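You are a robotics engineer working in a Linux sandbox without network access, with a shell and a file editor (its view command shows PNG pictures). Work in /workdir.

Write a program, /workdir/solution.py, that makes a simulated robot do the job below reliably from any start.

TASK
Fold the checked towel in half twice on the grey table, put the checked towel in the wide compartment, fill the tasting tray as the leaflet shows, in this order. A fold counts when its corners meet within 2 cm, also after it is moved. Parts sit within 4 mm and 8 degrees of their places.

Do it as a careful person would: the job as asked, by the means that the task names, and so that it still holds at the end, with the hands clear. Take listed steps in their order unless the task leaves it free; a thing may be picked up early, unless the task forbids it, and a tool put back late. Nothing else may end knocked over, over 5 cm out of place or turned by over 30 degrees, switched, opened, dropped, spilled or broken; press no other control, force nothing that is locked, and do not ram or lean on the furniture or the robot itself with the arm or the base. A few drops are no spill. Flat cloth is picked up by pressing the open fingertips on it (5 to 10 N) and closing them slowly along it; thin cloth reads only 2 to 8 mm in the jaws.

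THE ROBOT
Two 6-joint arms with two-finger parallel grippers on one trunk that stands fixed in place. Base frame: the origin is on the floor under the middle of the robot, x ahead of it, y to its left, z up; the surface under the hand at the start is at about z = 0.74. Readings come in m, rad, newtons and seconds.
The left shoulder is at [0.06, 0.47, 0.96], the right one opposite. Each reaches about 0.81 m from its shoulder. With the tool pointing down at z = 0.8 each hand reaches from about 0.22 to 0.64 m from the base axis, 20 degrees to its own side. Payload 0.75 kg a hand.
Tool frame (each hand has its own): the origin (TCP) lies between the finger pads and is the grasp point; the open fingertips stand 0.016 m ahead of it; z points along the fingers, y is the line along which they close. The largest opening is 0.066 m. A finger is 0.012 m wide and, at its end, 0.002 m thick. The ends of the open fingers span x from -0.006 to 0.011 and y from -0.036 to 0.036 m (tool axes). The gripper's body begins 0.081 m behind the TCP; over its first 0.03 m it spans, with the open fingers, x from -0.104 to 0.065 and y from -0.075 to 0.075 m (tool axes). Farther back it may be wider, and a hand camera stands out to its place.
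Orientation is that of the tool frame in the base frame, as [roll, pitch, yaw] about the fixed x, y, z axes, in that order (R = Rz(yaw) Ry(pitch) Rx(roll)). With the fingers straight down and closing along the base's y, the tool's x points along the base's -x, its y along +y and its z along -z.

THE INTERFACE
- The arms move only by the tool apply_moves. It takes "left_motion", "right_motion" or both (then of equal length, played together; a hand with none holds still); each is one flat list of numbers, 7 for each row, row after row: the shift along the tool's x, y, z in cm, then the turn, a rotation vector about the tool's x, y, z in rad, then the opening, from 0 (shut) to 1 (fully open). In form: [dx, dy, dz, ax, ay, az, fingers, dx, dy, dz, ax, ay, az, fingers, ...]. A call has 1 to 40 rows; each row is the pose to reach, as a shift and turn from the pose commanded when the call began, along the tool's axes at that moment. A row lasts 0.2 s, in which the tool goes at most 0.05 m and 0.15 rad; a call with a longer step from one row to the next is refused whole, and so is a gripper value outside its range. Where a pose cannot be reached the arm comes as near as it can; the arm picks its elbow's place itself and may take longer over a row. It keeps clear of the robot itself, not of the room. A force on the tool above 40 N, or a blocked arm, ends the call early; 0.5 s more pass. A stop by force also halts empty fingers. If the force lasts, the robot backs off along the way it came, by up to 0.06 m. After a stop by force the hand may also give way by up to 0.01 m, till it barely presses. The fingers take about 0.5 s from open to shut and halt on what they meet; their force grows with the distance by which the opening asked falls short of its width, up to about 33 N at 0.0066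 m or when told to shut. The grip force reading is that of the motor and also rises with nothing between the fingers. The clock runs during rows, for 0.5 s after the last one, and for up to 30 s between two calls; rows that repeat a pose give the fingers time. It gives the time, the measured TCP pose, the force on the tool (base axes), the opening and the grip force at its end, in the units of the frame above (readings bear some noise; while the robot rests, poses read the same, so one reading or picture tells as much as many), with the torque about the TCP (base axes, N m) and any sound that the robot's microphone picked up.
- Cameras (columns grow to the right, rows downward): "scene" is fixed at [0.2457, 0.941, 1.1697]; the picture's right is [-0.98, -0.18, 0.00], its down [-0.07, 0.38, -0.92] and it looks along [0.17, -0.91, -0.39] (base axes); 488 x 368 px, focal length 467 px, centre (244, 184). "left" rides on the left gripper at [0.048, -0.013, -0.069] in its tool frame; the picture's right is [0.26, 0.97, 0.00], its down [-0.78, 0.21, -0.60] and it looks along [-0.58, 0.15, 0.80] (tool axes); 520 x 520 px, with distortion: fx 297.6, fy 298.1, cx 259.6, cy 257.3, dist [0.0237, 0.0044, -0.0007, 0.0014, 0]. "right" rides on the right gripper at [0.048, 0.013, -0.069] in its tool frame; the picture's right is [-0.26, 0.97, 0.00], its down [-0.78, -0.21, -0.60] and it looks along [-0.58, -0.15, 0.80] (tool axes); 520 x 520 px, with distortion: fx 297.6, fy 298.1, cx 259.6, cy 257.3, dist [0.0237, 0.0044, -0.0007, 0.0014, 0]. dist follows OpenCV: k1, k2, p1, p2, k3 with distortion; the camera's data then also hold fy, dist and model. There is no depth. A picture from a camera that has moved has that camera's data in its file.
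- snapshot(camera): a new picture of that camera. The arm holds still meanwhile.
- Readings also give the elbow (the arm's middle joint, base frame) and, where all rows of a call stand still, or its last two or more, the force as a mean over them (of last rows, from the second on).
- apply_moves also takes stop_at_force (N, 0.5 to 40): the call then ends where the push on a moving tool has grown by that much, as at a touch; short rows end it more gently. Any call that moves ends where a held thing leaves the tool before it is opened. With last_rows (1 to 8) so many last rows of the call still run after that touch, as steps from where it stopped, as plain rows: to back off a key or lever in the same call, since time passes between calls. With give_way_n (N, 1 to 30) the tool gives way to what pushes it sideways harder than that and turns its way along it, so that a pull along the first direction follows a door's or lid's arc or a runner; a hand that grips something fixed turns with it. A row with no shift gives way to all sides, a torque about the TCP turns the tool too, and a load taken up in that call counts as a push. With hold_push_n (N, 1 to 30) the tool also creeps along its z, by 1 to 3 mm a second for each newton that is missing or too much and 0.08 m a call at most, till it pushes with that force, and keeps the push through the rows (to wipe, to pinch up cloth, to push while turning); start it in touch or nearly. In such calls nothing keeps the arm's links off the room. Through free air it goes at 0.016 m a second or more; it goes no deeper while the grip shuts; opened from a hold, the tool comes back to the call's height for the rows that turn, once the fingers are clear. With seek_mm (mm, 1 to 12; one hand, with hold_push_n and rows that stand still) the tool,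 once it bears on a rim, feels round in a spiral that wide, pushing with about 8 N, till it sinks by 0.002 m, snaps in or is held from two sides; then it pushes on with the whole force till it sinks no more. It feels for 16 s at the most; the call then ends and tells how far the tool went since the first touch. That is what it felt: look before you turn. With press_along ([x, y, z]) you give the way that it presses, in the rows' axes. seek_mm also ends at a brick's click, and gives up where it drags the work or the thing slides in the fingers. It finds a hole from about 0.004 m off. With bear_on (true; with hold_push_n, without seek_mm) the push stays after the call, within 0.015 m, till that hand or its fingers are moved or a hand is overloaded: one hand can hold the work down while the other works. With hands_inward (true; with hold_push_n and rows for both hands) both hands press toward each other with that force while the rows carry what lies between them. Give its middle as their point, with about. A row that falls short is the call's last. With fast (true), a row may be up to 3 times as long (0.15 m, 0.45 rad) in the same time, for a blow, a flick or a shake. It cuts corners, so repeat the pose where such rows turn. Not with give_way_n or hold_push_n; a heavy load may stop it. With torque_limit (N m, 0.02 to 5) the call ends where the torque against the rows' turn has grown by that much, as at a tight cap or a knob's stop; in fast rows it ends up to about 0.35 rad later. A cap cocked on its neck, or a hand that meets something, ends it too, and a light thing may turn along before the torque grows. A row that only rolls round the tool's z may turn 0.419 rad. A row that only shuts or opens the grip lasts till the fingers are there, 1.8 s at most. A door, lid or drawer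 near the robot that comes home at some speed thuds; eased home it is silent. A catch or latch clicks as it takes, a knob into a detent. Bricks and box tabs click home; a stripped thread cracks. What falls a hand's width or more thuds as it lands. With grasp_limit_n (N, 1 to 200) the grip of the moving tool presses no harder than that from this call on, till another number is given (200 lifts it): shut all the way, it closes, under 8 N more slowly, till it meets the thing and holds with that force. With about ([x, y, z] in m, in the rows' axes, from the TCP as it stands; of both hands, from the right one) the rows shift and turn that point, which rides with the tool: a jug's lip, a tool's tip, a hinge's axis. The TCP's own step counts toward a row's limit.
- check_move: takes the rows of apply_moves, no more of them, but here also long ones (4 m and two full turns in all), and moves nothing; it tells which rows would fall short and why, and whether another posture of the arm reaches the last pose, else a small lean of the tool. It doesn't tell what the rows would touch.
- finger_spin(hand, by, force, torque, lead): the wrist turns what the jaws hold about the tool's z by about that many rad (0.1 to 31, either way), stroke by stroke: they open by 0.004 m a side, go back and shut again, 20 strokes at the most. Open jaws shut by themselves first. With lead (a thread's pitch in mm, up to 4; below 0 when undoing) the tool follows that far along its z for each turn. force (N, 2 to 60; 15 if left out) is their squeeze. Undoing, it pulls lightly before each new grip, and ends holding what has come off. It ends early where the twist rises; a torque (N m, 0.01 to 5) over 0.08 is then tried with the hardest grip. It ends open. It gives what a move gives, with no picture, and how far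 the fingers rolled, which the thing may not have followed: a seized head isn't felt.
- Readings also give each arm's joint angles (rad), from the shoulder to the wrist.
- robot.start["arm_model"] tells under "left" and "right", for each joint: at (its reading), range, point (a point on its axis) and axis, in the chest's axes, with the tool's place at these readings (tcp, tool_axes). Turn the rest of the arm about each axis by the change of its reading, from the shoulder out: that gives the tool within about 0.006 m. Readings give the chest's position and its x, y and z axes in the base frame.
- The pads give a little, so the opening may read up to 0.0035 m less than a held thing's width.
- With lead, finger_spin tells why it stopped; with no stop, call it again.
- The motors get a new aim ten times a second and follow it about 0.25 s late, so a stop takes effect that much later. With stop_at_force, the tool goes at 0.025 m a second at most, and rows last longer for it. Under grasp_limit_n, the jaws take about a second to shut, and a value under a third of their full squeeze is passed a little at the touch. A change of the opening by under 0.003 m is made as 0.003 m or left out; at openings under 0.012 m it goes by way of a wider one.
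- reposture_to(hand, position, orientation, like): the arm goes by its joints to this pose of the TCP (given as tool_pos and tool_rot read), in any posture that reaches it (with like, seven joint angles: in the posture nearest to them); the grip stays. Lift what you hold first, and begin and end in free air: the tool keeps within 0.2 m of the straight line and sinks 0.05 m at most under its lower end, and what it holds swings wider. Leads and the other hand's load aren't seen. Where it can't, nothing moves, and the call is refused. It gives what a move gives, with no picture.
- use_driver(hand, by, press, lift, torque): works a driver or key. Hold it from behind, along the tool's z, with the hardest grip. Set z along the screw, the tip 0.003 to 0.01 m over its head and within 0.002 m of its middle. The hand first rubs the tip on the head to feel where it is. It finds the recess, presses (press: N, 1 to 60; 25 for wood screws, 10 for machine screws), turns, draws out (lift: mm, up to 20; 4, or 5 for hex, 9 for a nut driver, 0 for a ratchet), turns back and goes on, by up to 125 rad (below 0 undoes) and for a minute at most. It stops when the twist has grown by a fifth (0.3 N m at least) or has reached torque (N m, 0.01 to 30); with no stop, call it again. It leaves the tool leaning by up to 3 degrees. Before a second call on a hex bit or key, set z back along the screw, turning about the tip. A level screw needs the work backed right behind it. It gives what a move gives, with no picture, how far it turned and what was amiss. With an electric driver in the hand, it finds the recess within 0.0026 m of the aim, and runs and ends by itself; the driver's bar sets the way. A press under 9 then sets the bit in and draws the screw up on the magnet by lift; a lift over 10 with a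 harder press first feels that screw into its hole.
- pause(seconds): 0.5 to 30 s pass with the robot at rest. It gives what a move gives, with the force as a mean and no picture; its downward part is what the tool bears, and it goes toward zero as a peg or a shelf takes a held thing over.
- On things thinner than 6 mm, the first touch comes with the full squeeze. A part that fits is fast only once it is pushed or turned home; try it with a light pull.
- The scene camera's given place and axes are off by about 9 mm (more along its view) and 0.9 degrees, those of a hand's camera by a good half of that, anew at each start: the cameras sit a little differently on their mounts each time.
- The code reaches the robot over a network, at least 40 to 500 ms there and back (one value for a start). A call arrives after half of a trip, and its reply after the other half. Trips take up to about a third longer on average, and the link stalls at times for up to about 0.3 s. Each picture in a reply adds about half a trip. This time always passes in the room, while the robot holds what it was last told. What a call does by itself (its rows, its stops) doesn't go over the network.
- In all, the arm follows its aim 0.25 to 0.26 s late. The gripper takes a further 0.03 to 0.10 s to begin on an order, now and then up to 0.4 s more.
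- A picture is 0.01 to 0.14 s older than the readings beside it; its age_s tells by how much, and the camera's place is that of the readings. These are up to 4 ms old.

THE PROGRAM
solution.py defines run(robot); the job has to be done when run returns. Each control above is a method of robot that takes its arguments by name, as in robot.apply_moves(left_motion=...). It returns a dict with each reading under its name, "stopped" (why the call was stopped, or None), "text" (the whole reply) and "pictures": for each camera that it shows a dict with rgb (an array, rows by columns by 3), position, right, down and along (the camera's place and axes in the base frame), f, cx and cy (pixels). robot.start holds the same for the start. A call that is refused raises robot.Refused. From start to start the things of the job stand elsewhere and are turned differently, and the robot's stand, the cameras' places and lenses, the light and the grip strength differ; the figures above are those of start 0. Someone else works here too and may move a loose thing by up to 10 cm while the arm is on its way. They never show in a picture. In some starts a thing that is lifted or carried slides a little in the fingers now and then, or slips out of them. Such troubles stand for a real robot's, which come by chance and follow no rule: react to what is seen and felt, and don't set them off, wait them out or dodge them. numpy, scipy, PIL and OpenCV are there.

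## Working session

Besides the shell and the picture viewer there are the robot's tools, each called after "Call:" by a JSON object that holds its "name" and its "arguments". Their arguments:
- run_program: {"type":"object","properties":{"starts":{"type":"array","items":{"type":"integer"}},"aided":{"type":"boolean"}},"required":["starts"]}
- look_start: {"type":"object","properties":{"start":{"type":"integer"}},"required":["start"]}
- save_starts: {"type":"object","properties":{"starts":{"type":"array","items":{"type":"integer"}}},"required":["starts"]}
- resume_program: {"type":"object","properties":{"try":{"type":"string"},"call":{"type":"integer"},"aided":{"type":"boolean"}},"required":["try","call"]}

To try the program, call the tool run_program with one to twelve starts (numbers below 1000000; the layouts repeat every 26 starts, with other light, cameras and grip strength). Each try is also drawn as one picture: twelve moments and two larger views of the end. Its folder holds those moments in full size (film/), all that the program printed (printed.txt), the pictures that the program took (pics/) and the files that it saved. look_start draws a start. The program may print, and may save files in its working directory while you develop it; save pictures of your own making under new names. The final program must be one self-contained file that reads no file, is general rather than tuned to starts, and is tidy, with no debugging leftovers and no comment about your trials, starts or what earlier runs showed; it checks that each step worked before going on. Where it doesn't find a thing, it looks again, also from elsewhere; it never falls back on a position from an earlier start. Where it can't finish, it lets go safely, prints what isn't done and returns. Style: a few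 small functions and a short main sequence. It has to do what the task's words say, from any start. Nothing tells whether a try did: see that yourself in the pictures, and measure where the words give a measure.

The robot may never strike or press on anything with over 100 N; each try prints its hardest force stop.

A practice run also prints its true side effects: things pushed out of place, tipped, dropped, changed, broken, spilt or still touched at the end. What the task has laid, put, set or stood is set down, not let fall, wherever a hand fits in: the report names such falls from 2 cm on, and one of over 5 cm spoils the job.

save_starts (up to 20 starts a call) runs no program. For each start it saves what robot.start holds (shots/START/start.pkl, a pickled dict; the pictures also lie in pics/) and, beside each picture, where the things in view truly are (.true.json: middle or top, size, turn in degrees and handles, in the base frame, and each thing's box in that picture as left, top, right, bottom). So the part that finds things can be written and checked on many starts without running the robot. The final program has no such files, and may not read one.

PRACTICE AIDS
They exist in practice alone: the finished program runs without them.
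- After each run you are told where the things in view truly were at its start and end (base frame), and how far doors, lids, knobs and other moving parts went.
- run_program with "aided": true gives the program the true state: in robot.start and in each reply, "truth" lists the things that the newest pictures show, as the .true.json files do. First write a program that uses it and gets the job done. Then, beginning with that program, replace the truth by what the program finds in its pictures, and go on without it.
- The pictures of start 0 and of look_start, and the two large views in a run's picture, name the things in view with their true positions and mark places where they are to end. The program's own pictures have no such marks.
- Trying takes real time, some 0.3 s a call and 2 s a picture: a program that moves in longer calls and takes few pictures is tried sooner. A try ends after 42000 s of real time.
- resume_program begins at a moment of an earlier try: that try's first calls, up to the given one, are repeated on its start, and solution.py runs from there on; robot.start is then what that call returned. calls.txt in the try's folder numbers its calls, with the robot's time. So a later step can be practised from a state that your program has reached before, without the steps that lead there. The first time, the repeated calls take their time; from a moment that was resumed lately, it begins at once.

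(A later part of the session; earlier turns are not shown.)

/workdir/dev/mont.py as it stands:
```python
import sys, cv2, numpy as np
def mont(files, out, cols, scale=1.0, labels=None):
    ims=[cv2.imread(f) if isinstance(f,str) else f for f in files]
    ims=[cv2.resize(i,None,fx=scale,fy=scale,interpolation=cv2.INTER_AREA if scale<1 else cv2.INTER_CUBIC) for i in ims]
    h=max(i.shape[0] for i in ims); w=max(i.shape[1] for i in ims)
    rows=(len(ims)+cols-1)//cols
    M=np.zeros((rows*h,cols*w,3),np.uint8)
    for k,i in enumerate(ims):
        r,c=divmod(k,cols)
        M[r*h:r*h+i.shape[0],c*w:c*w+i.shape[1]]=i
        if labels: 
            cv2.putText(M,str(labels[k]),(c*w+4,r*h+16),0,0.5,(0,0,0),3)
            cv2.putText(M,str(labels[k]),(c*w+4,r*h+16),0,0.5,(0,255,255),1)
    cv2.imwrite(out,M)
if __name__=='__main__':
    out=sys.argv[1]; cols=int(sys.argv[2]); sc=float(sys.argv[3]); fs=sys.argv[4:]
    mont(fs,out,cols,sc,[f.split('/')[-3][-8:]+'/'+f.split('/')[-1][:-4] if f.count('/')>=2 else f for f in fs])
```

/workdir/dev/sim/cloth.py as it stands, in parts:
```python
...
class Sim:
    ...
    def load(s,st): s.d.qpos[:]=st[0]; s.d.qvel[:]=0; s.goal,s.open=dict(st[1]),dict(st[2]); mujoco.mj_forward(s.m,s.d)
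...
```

View /workdir/dev/m.png

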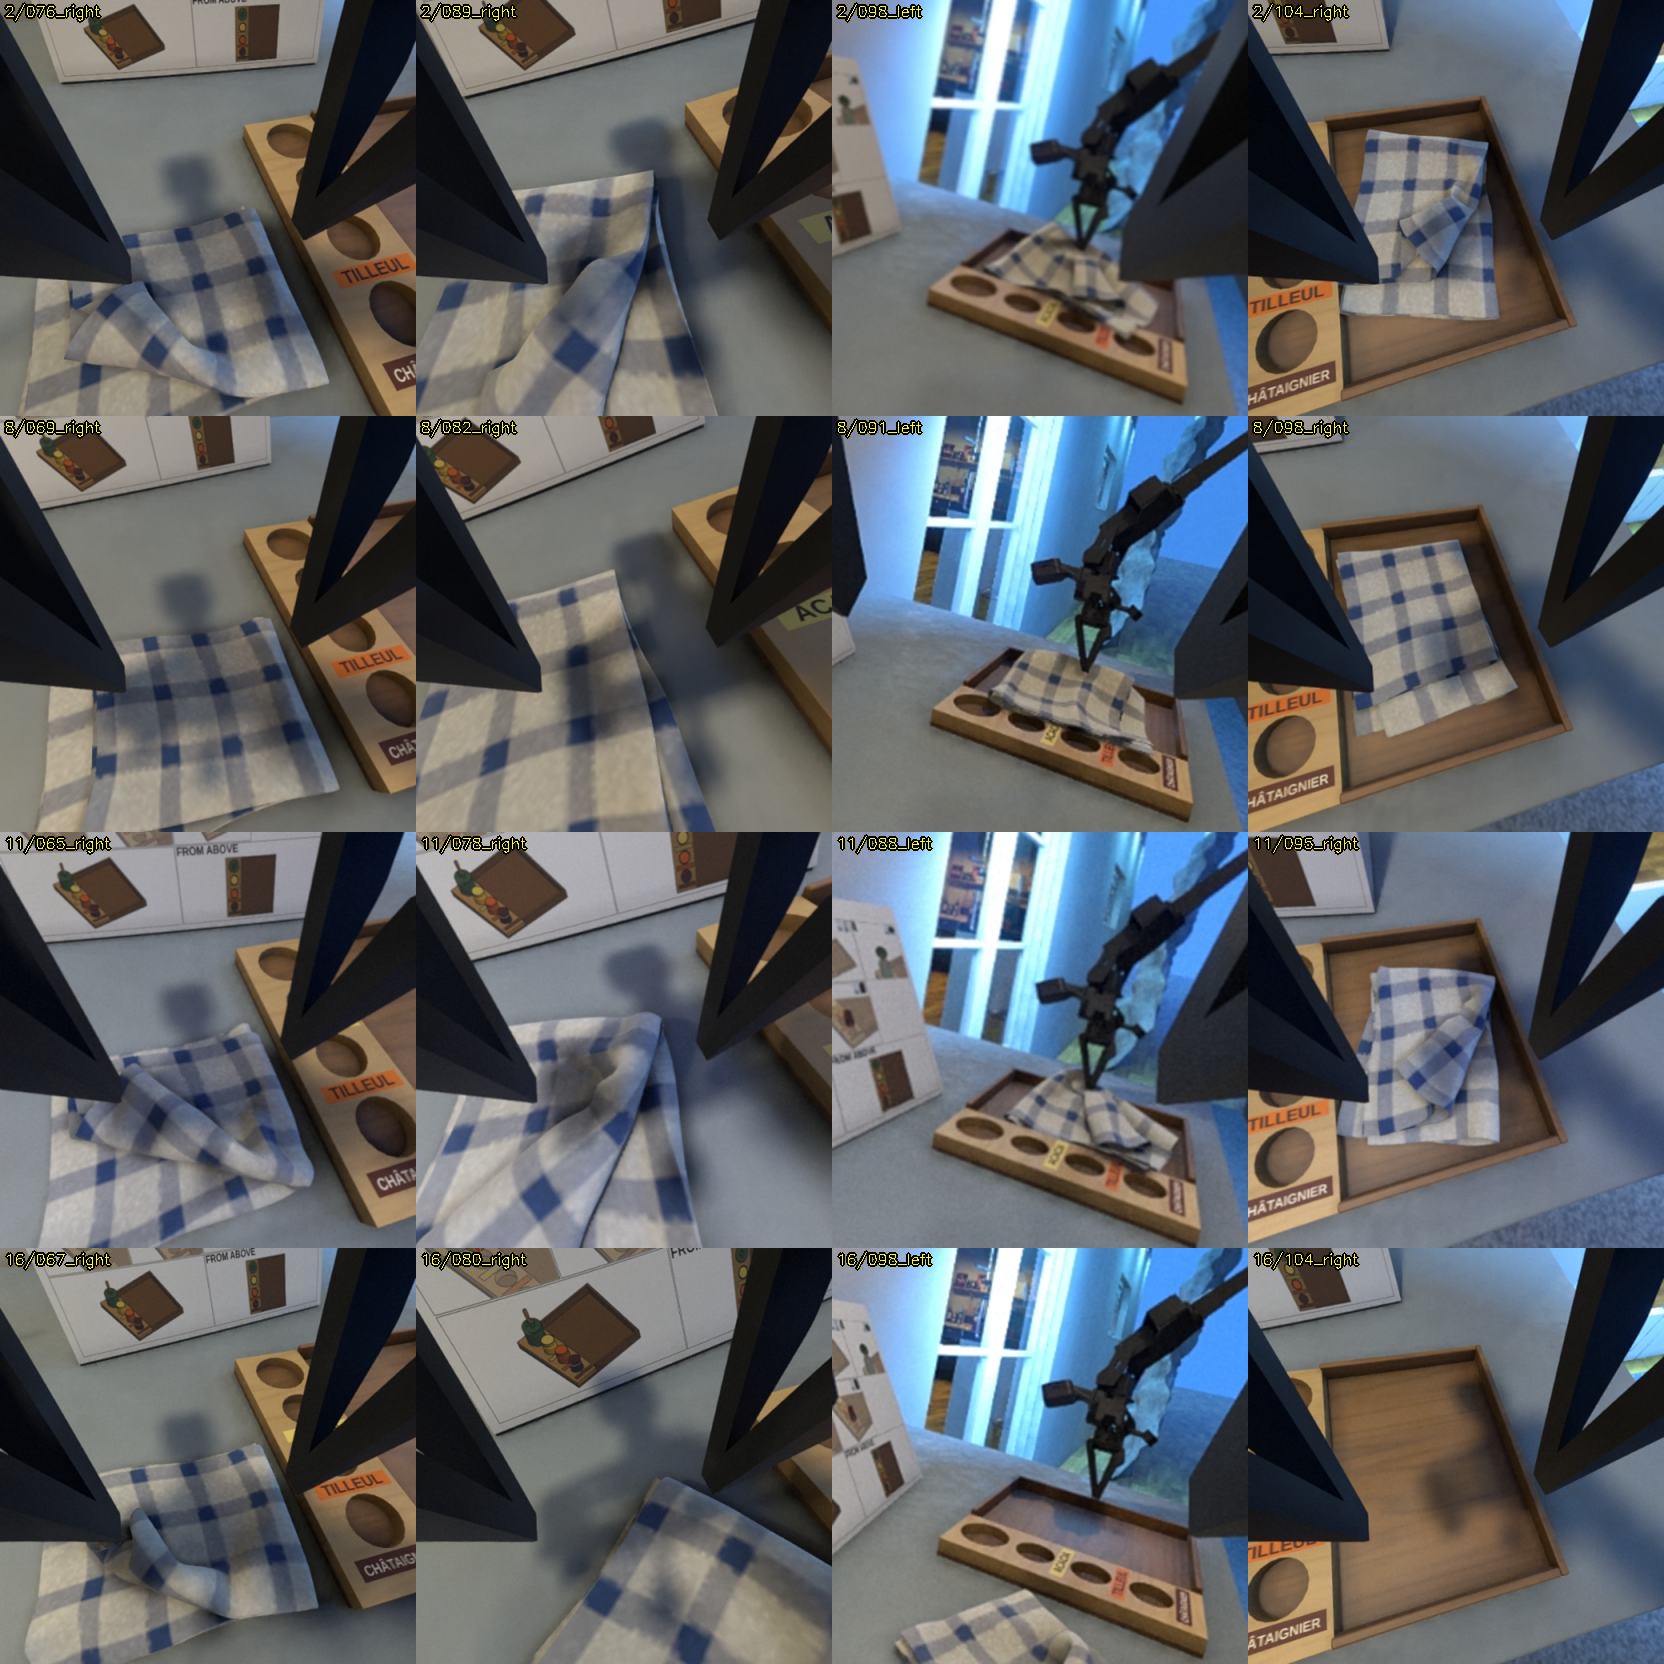

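```bash
cd /workdir/dev; python3 - <<'E'
import glob,cv2,os,pickle
from mont import mont
ims=[];lab=[]
for d,ns in (('016_start8',('056_left','061_left','068_left')),('016_start16',(-4,-3,-2)),('015_start11',('068_left','073_left','079_left'))):
    fl=sorted(glob.glob(f'/workdir/runs/{d}/pics/*_left.png'))
    for n in ns:
        f=fl[n] if isinstance(n,int) else f'/workdir/runs/{d}/pics/{n}.png'
        i=cv2.imread(f)[::-1,::-1].copy(); i=cv2.resize(i[60:420,160:520],(520,520),interpolation=cv2.INTER_CUBIC)
        ims.append(i); lab.append(d[9:]+'/'+os.path.basename(f)[:-4])
mont(ims,'m.png',3,.9,lab)
log=pickle.load(open('/workdir/runs/016_start8/log.pkl','rb'))
for e in log:
    if e[0]=='snapshot' and e[1]['camera']=='scene': print(e[3],[ (t.get('centre'),t.get('size')) for t in e[2]['truth'] if t['name']=='checked towel'])
E
```

```text
33 [([0.337, 0.036, 0.742], None)]
46 [([0.347, -0.127, 0.78], None)]
50 [([0.353, -0.084, 0.745], None)]
57 [([0.353, -0.084, 0.744], None)]
65 [([0.418, -0.063, 0.744], None)]
75 [([0.413, -0.34, 0.773], None)]
81 [([0.415, -0.385, 0.752], None)]
```

View /workdir/dev/m.png

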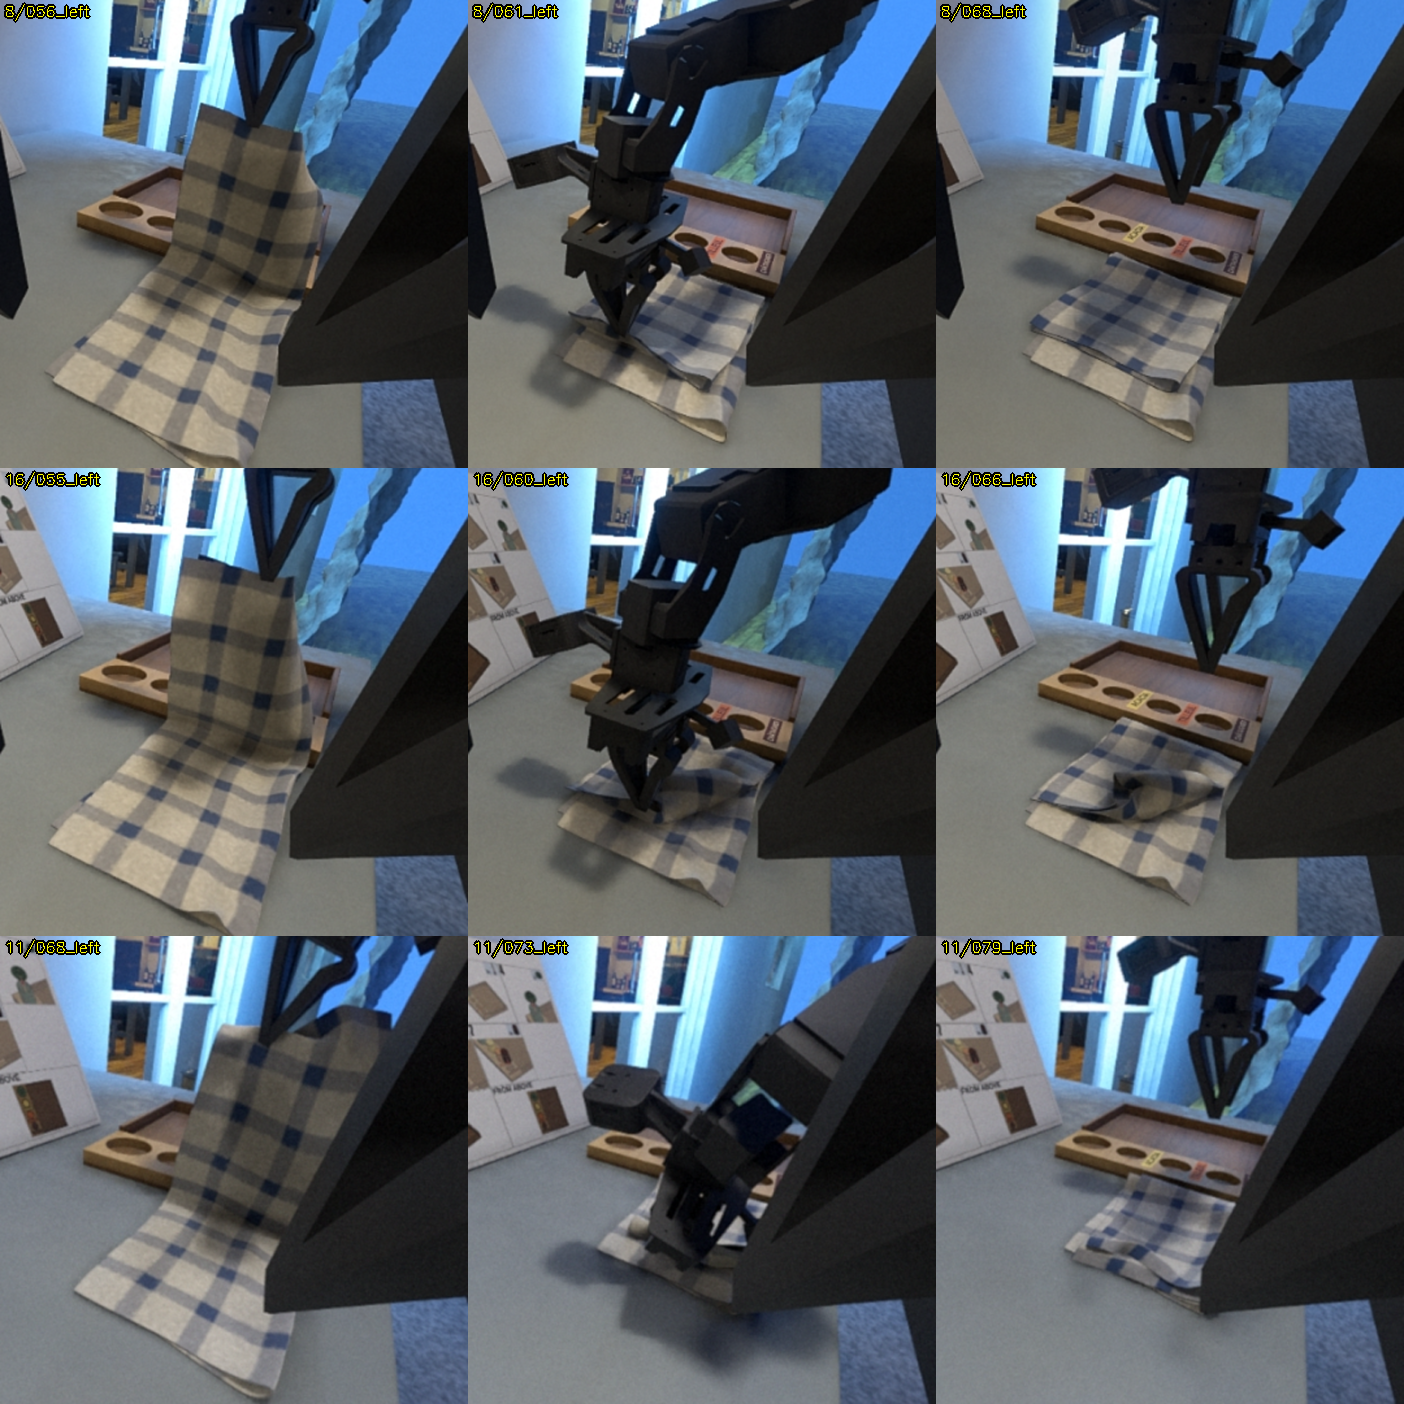

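```bash
cd /workdir; ls; ls dev dev/parts; wc -l dev/parts/*.py
```

```text
__pycache__
dev
pics
runs
shots
solution.py
start0
dev:
ba_finger.pkl
ba_finger.py
ba_tray.pkl
ba_tray.py
build.sh
cal1.py
cal2.py
cal3.py
cal4.py
cal5.py
dry10.py
dry11.py
dry12.py
dry7.py
dry9.py
edge0.py
fake.py
fr.py
fr2.py
g1.py
geo.py
kin0.py
lib.py
m.png
mkid.py
mkstate.py
mont.py
parts
reach7.py
rep.sh
replay.py
roll.py
show.py
sim
truth.py
vis0.py

dev/parts:
base0.py
cloth0.py
cloth1.py
cloth2.py
cloth3.py
cloth4.py
cloth5.py
devlog.py
exp1.py
exp10.py
exp11.py
exp12.py
exp13.py
exp2.py
exp3.py
exp4.py
exp5.py
exp6.py
exp7.py
exp8.py
exp9.py
ids.py
p1_arm.py
p1b_play.py
p2_view.py
p3_towel.py
p4_survey.py
state.py
    57 dev/parts/base0.py
    38 dev/parts/cloth0.py
    62 dev/parts/cloth1.py
    84 dev/parts/cloth2.py
    77 dev/parts/cloth3.py
    79 dev/parts/cloth4.py
    81 dev/parts/cloth5.py
    26 dev/parts/devlog.py
    23 dev/parts/exp1.py
    74 dev/parts/exp10.py
    58 dev/parts/exp11.py
    97 dev/parts/exp12.py
    68 dev/parts/exp13.py
    37 dev/parts/exp2.py
    25 dev/parts/exp3.py
    40 dev/parts/exp4.py
    77 dev/parts/exp5.py
    34 dev/parts/exp6.py
    48 dev/parts/exp7.py
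    27 dev/parts/exp8.py
    46 dev/parts/exp9.py
     4 dev/parts/ids.py
   210 dev/parts/p1_arm.py
    71 dev/parts/p1b_play.py
   273 dev/parts/p2_view.py
    50 dev/parts/p3_towel.py
    23 dev/parts/p4_survey.py
    10 dev/parts/state.py
  1799 total
```

```bash
cd /workdir/dev; cat parts/p1_arm.py parts/p1b_play.py
```

```text
import cv2
import numpy as np
from scipy import ndimage
from scipy.spatial.transform import Rotation

TABLE = 0.740
JAWS = 0.066                              # largest opening
TIP = np.array([0.0036, 0.0, 0.0159])     # middle of the fingertips, in the tool frame
UP = np.array([0.0, 0.0, 1.0])
JOINTS = [0, 1, 3, 4, 5, 6]               # the readings that belong to real joints
SLACK = np.radians([0.05, 0.48, 0.3, 0.0, 0.12, 0.05])    # how far friction holds each joint behind its command
SAG = np.radians([0, 0.34, 0, 0, 0.05, 0])                  # how far its weight takes it off besides


class Failed(Exception):
    """A step did not work out."""


# ---------------------------------------------------------------- geometry

def norm(v):
    return np.linalg.norm(v, axis=-1)


def unit(v):
    return v / np.maximum(norm(v), 1e-12)[..., None]


def turn(vector):
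    return cv2.Rodrigues(np.asarray(vector, float))[0]


def angle_of(rot):
    return Rotation.from_matrix(rot).as_rotvec()


def at(xy, z):
    return np.array([xy[0], xy[1], z])


def pose(rot, origin, point=(0, 0, 0)):
    """The 4x4 pose with this orientation whose own `point` lies at `origin`."""
    matrix = np.eye(4)
    matrix[:3, :3] = rot
    matrix[:3, 3] = origin - rot @ np.asarray(point, float)
    return matrix


def place(frame, points):
    return np.asarray(points, float) @ frame[:3, :3].T + frame[:3, 3]


def shifted(frame, by):
    return pose(frame[:3, :3], frame[:3, 3] + by)


def nudge(six):
    return pose(turn(six[:3]), six[3:])


def aim(tilt=0.0, heading=0.0, spin=0.0):
    """Fingers down, leaning `tilt` degrees towards `heading`, then spun about their own axis."""
    lean = Rotation.from_euler("ZY", [heading, -tilt], degrees=True).as_matrix()
    return lean @ np.diag([-1.0, 1.0, -1.0]) @ turn(np.radians(spin) * UP)


def between(start, end, count):
    spin = angle_of(start[:3, :3].T @ end[:3, :3])
    return [pose(start[:3, :3] @ turn(spin * t), start[:3, 3] * (1 - t) + end[:3, 3] * t)
            for t in np.arange(1, count + 1) / count]


def distance(one, other):
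    """How far two poses are apart, with a turn counted at the end of a 10 cm lever."""
    return max(norm(one[:3, 3] - other[:3, 3]), 0.1 * norm(angle_of(one[:3, :3].T @ other[:3, :3])))


def flat(points):
    """x and y as complex numbers."""
    return points[..., 0] + 1j * points[..., 1]


def best_fit(residuals, count, rounds):
    """Robust least squares, with residuals in units of their noise and the numbers in units of their spread."""
    numbers = np.zeros(count)
    for k in range(rounds):
        now = residuals(numbers)
        slopes = np.array([residuals(numbers + step) - now for step in 1e-4 * np.eye(count)]).T * 1e4
        weights = 1 / (1 + (now / max(2.0, 30 * 0.4 ** k)) ** 2)
        numbers -= np.linalg.solve(slopes.T @ (slopes * weights[:, None]) + np.eye(count),
                                   slopes.T @ (now * weights) + numbers)
    return numbers, residuals(numbers)


def rows_needed(start, end, step, swing=0.12):
    spin = norm(angle_of(start[:3, :3].T @ end[:3, :3]))
    return int(max(norm(end[:3, 3] - start[:3, 3]) / step, spin / min(swing, 6 * step))) + 1


# ---------------------------------------------------------------- arms

class Arm:
    """One arm. Poses given to it and taken from it are true ones, corrected by its calibration."""

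    def __init__(self, robot, name):
        self.robot, self.name = robot, name
        self.side = 1 if name == "left" else -1
        model, chest = robot.start["arm_model"][name], np.array(robot.start["chest position"])
        self.zero, self.limits = np.array(model["at"])[JOINTS], np.array(model["range"])[JOINTS]
        self.points = np.array(model["point"])[JOINTS] + chest
        self.axes = unit(np.array(model["axis"])[JOINTS])
        self.home = pose(turn(angle_of(np.array(model["tool_axes"]).T)), model["tcp"] + chest)
        self.offsets = np.zeros(6)        # true minus read joint angles
        self.read(robot.start)
        self.mount = np.linalg.inv(self.reading) @ camera_pose(robot.start["pictures"][name])
        self.remount = np.eye(4)          # true camera in the frame of the stated one
        self.opening = 1.0
        self.heading = np.zeros(6)        # the way each joint last went
        self.sync()

    def read(self, reply):
        get = lambda what: reply[f"{self.name}_{what}"]
        self.reading = pose(Rotation.from_euler("xyz", get("tool_rot")).as_matrix(), np.array(get("tool_pos")))
        self.joints = self.solve(self.reading, np.array(get("joint angles"))[JOINTS])
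        self.width, self.squeeze = get("grip_width"), get("gripper_force")
        self.force = np.array(get("contact_force"))

    def sync(self):
        """Take the place where the arm stands as the one that is commanded."""
        self.command, self.goal = self.joints.copy(), self.tool

    def forward(self, joints):
        """Tool pose and Jacobian at these joint angles."""
        frame, axes, points = np.eye(4), [], []
        for axis, point, change in zip(self.axes, self.points, joints - self.zero):
            axes.append(frame[:3, :3] @ axis)
            points.append(place(frame, point))
            frame = frame @ pose(turn(axis * change), point, point)
        frame = frame @ self.home
        return frame, np.vstack([np.cross(axes, frame[:3, 3] - points).T, np.transpose(axes)])

    def solve(self, goal, joints):
        """Joint angles nearest to `joints` that give the pose, or come closest to it."""
        for _ in range(25):
            frame, jacobian = self.forward(joints)
            error = np.r_[goal[:3, 3] - frame[:3, 3], angle_of(goal[:3, :3] @ frame[:3, :3].T)]
            if norm(error) < 2e-5:
                break
            step = np.linalg.solve(jacobian.T @ jacobian + 1e-5 * np.eye(6), jacobian.T @ error)
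            joints = joints + step * min(1.0, 0.4 / max(abs(step).max(), 1e-9))
        return joints

    def reaches(self, goal, margin=0.03):
        """Whether the pose lies within reach, with room left at the joints' ends."""
        wrist = place(goal, [0, 0, -0.2]) - self.points[1]
        if norm(wrist) > 0.601:
            return False
        waist = np.arctan2(wrist[1], wrist[0]) * self.axes[0, 2]
        joints = self.solve(goal, np.array([waist, 0.5, 1.2, 0.0, 1.2, 0.0]))
        if norm(self.forward(joints)[0][:3, 3] - goal[:3, 3]) > 1e-3:
            return False
        joints = joints - self.offsets
        return bool(np.all((joints > self.limits[:, 0] + margin) & (joints < self.limits[:, 1] - margin)))

    def nearest(self, goal):
        """The pose, drawn in towards the shoulder as far as it takes to reach it."""
        inward = unit(at(self.points[1] - goal[:3, 3], 0))
        for by in np.arange(0, 0.3, 0.01):
            if self.reaches(shifted(goal, by * inward)):
                return shifted(goal, by * inward)
        raise Failed(f"the {self.name} arm cannot reach a pose")

    def correction(self, joints, offsets):
        """What turns a pose read at these joint angles into the true one."""
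        return self.forward(joints + offsets)[0] @ np.linalg.inv(self.forward(joints)[0])

    @property
    def tool(self):
        return self.forward(self.joints + self.offsets)[0]

    @property
    def tip(self):
        return place(self.tool, TIP)

    def line(self, *goals, step=0.04):
        """Poses from the last goal along straight lines through these."""
        path = [self.goal]
        for goal in goals:
            path += between(path[-1], goal, rows_needed(path[-1], goal, step))
        return path[1:]

    def commands(self, path):
        """Joint commands for a path: each joint is led by as much as friction holds it back."""
        joints, out = self.joints + self.offsets, []
        for goal in path:
            wanted = self.solve(goal, joints)
            if distance(self.forward(wanted)[0], goal) > 0.002:
                raise Failed(f"the {self.name} arm cannot reach a pose")
            moving = abs(wanted - joints) > 0.0012
            self.heading = np.where(moving, np.sign(wanted - joints), self.heading)
            out.append(wanted - self.offsets - SAG + SLACK * self.heading)
            joints = wanted
        return np.clip(out, self.limits[:, 0] + 0.002, self.limits[:, 1] - 0.002)

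    def rows(self, commands, openings):
        back = np.linalg.inv(self.forward(self.command)[0])
        return as_rows([back @ self.forward(joints)[0] for joints in commands], openings)

    def look(self):
        return View(self.robot.snapshot(camera=self.name)["pictures"][self.name], self)


def as_rows(frames, openings):
    return [round(float(v), 5) for frame, opening in zip(frames, np.clip(openings, 0, 1))
            for v in (*100 * frame[:3, 3], *angle_of(frame[:3, :3]), opening)]


def evened(tables):
    """The arms' tables of joint commands and openings, with rows put in wherever a step is too long."""
    frames = [[arm.forward(row[:6])[0] for row in table] for arm, table in tables.items()]
    parts = np.max([[rows_needed(one, other, 0.043, 0.13) for one, other in zip(f, f[1:])] for f in frames], 0)
    times = np.concatenate([k + np.arange(1, count + 1) / count for k, count in enumerate(parts)])
    return {arm: np.transpose([np.interp(times, range(len(table)), column) for column in table.T])
            for arm, table in tables.items()}


def play(paths, openings=None, free=True, **options):
    """Move one or both arms along their paths; `openings` gives an arm's opening at the end, or for each row.

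    `free` tells that the arms end in free air, where what they lag can be put down to friction alone.
    """
    count, tables = max(len(path) for path in paths.values()), {}
    for arm, path in paths.items():
        wanted = (openings or {}).get(arm, arm.opening)
        grips = np.linspace(arm.opening, wanted, count + 1)[1:] if np.isscalar(wanted) else np.array(wanted)
        commands = arm.commands(path + path[-1:] * (count - len(path)))
        tables[arm] = np.vstack([np.r_[arm.command, arm.opening], np.c_[commands, np.clip(grips, 0, 1)]])
    tables = evened(tables)
    for first in range(0, len(tables[arm]), 40):
        parts = {arm: table[first:first + 40] for arm, table in tables.items()}
        reply = arm.robot.apply_moves(**{f"{arm.name}_motion": arm.rows(part[:, :6], part[:, 6])
                                         for arm, part in parts.items()}, **options)
        for arm, part in parts.items():
            arm.read(reply)
            arm.goal, arm.command, arm.opening = paths[arm][-1], part[-1, :6], float(part[-1, 6])
        if reply["stopped"]:
            for arm in paths:
                arm.sync()
            return reply
    for arm in paths if free else ():
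        arm.command = arm.joints - SAG + SLACK * arm.heading
    return reply


def move(goals, openings=None, step=0.04, within=None, **options):
    """Take the arms to their poses together along straight lines, and correct until they are `within` so much."""
    count = max(rows_needed(arm.goal, goal, step) for arm, goal in goals.items())
    reply = play({arm: between(arm.goal, goal, count) + [goal] for arm, goal in goals.items()}, openings, **options)
    for _ in range(4 if within else 0):
        astray = {arm: [goal] * 2 for arm, goal in goals.items() if distance(arm.tool, goal) > within}
        if reply["stopped"] or not astray:
            break
        reply = play(astray)
    return reply


def rub(openings, paths=None, **options):
    """Rows for arms that bear on something: an opening for each row, and poses that keep the present push."""
    rows = {}
    for arm, grips in openings.items():
        path = (paths or {}).get(arm, [arm.goal])
        frames = [np.linalg.inv(arm.goal) @ path[min(k, len(path) - 1)] for k in range(len(grips))]
        rows[f"{arm.name}_motion"] = as_rows(frames, grips)
        arm.command = arm.solve(arm.forward(arm.command)[0] @ frames[-1], arm.command)
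        arm.goal, arm.opening = arm.goal @ frames[-1], float(np.clip(grips[-1], 0, 1))
    reply = arm.robot.apply_moves(**rows, **options)
    for arm in openings:
        arm.read(reply)
        if reply["stopped"]:
            arm.sync()
    return reply
```

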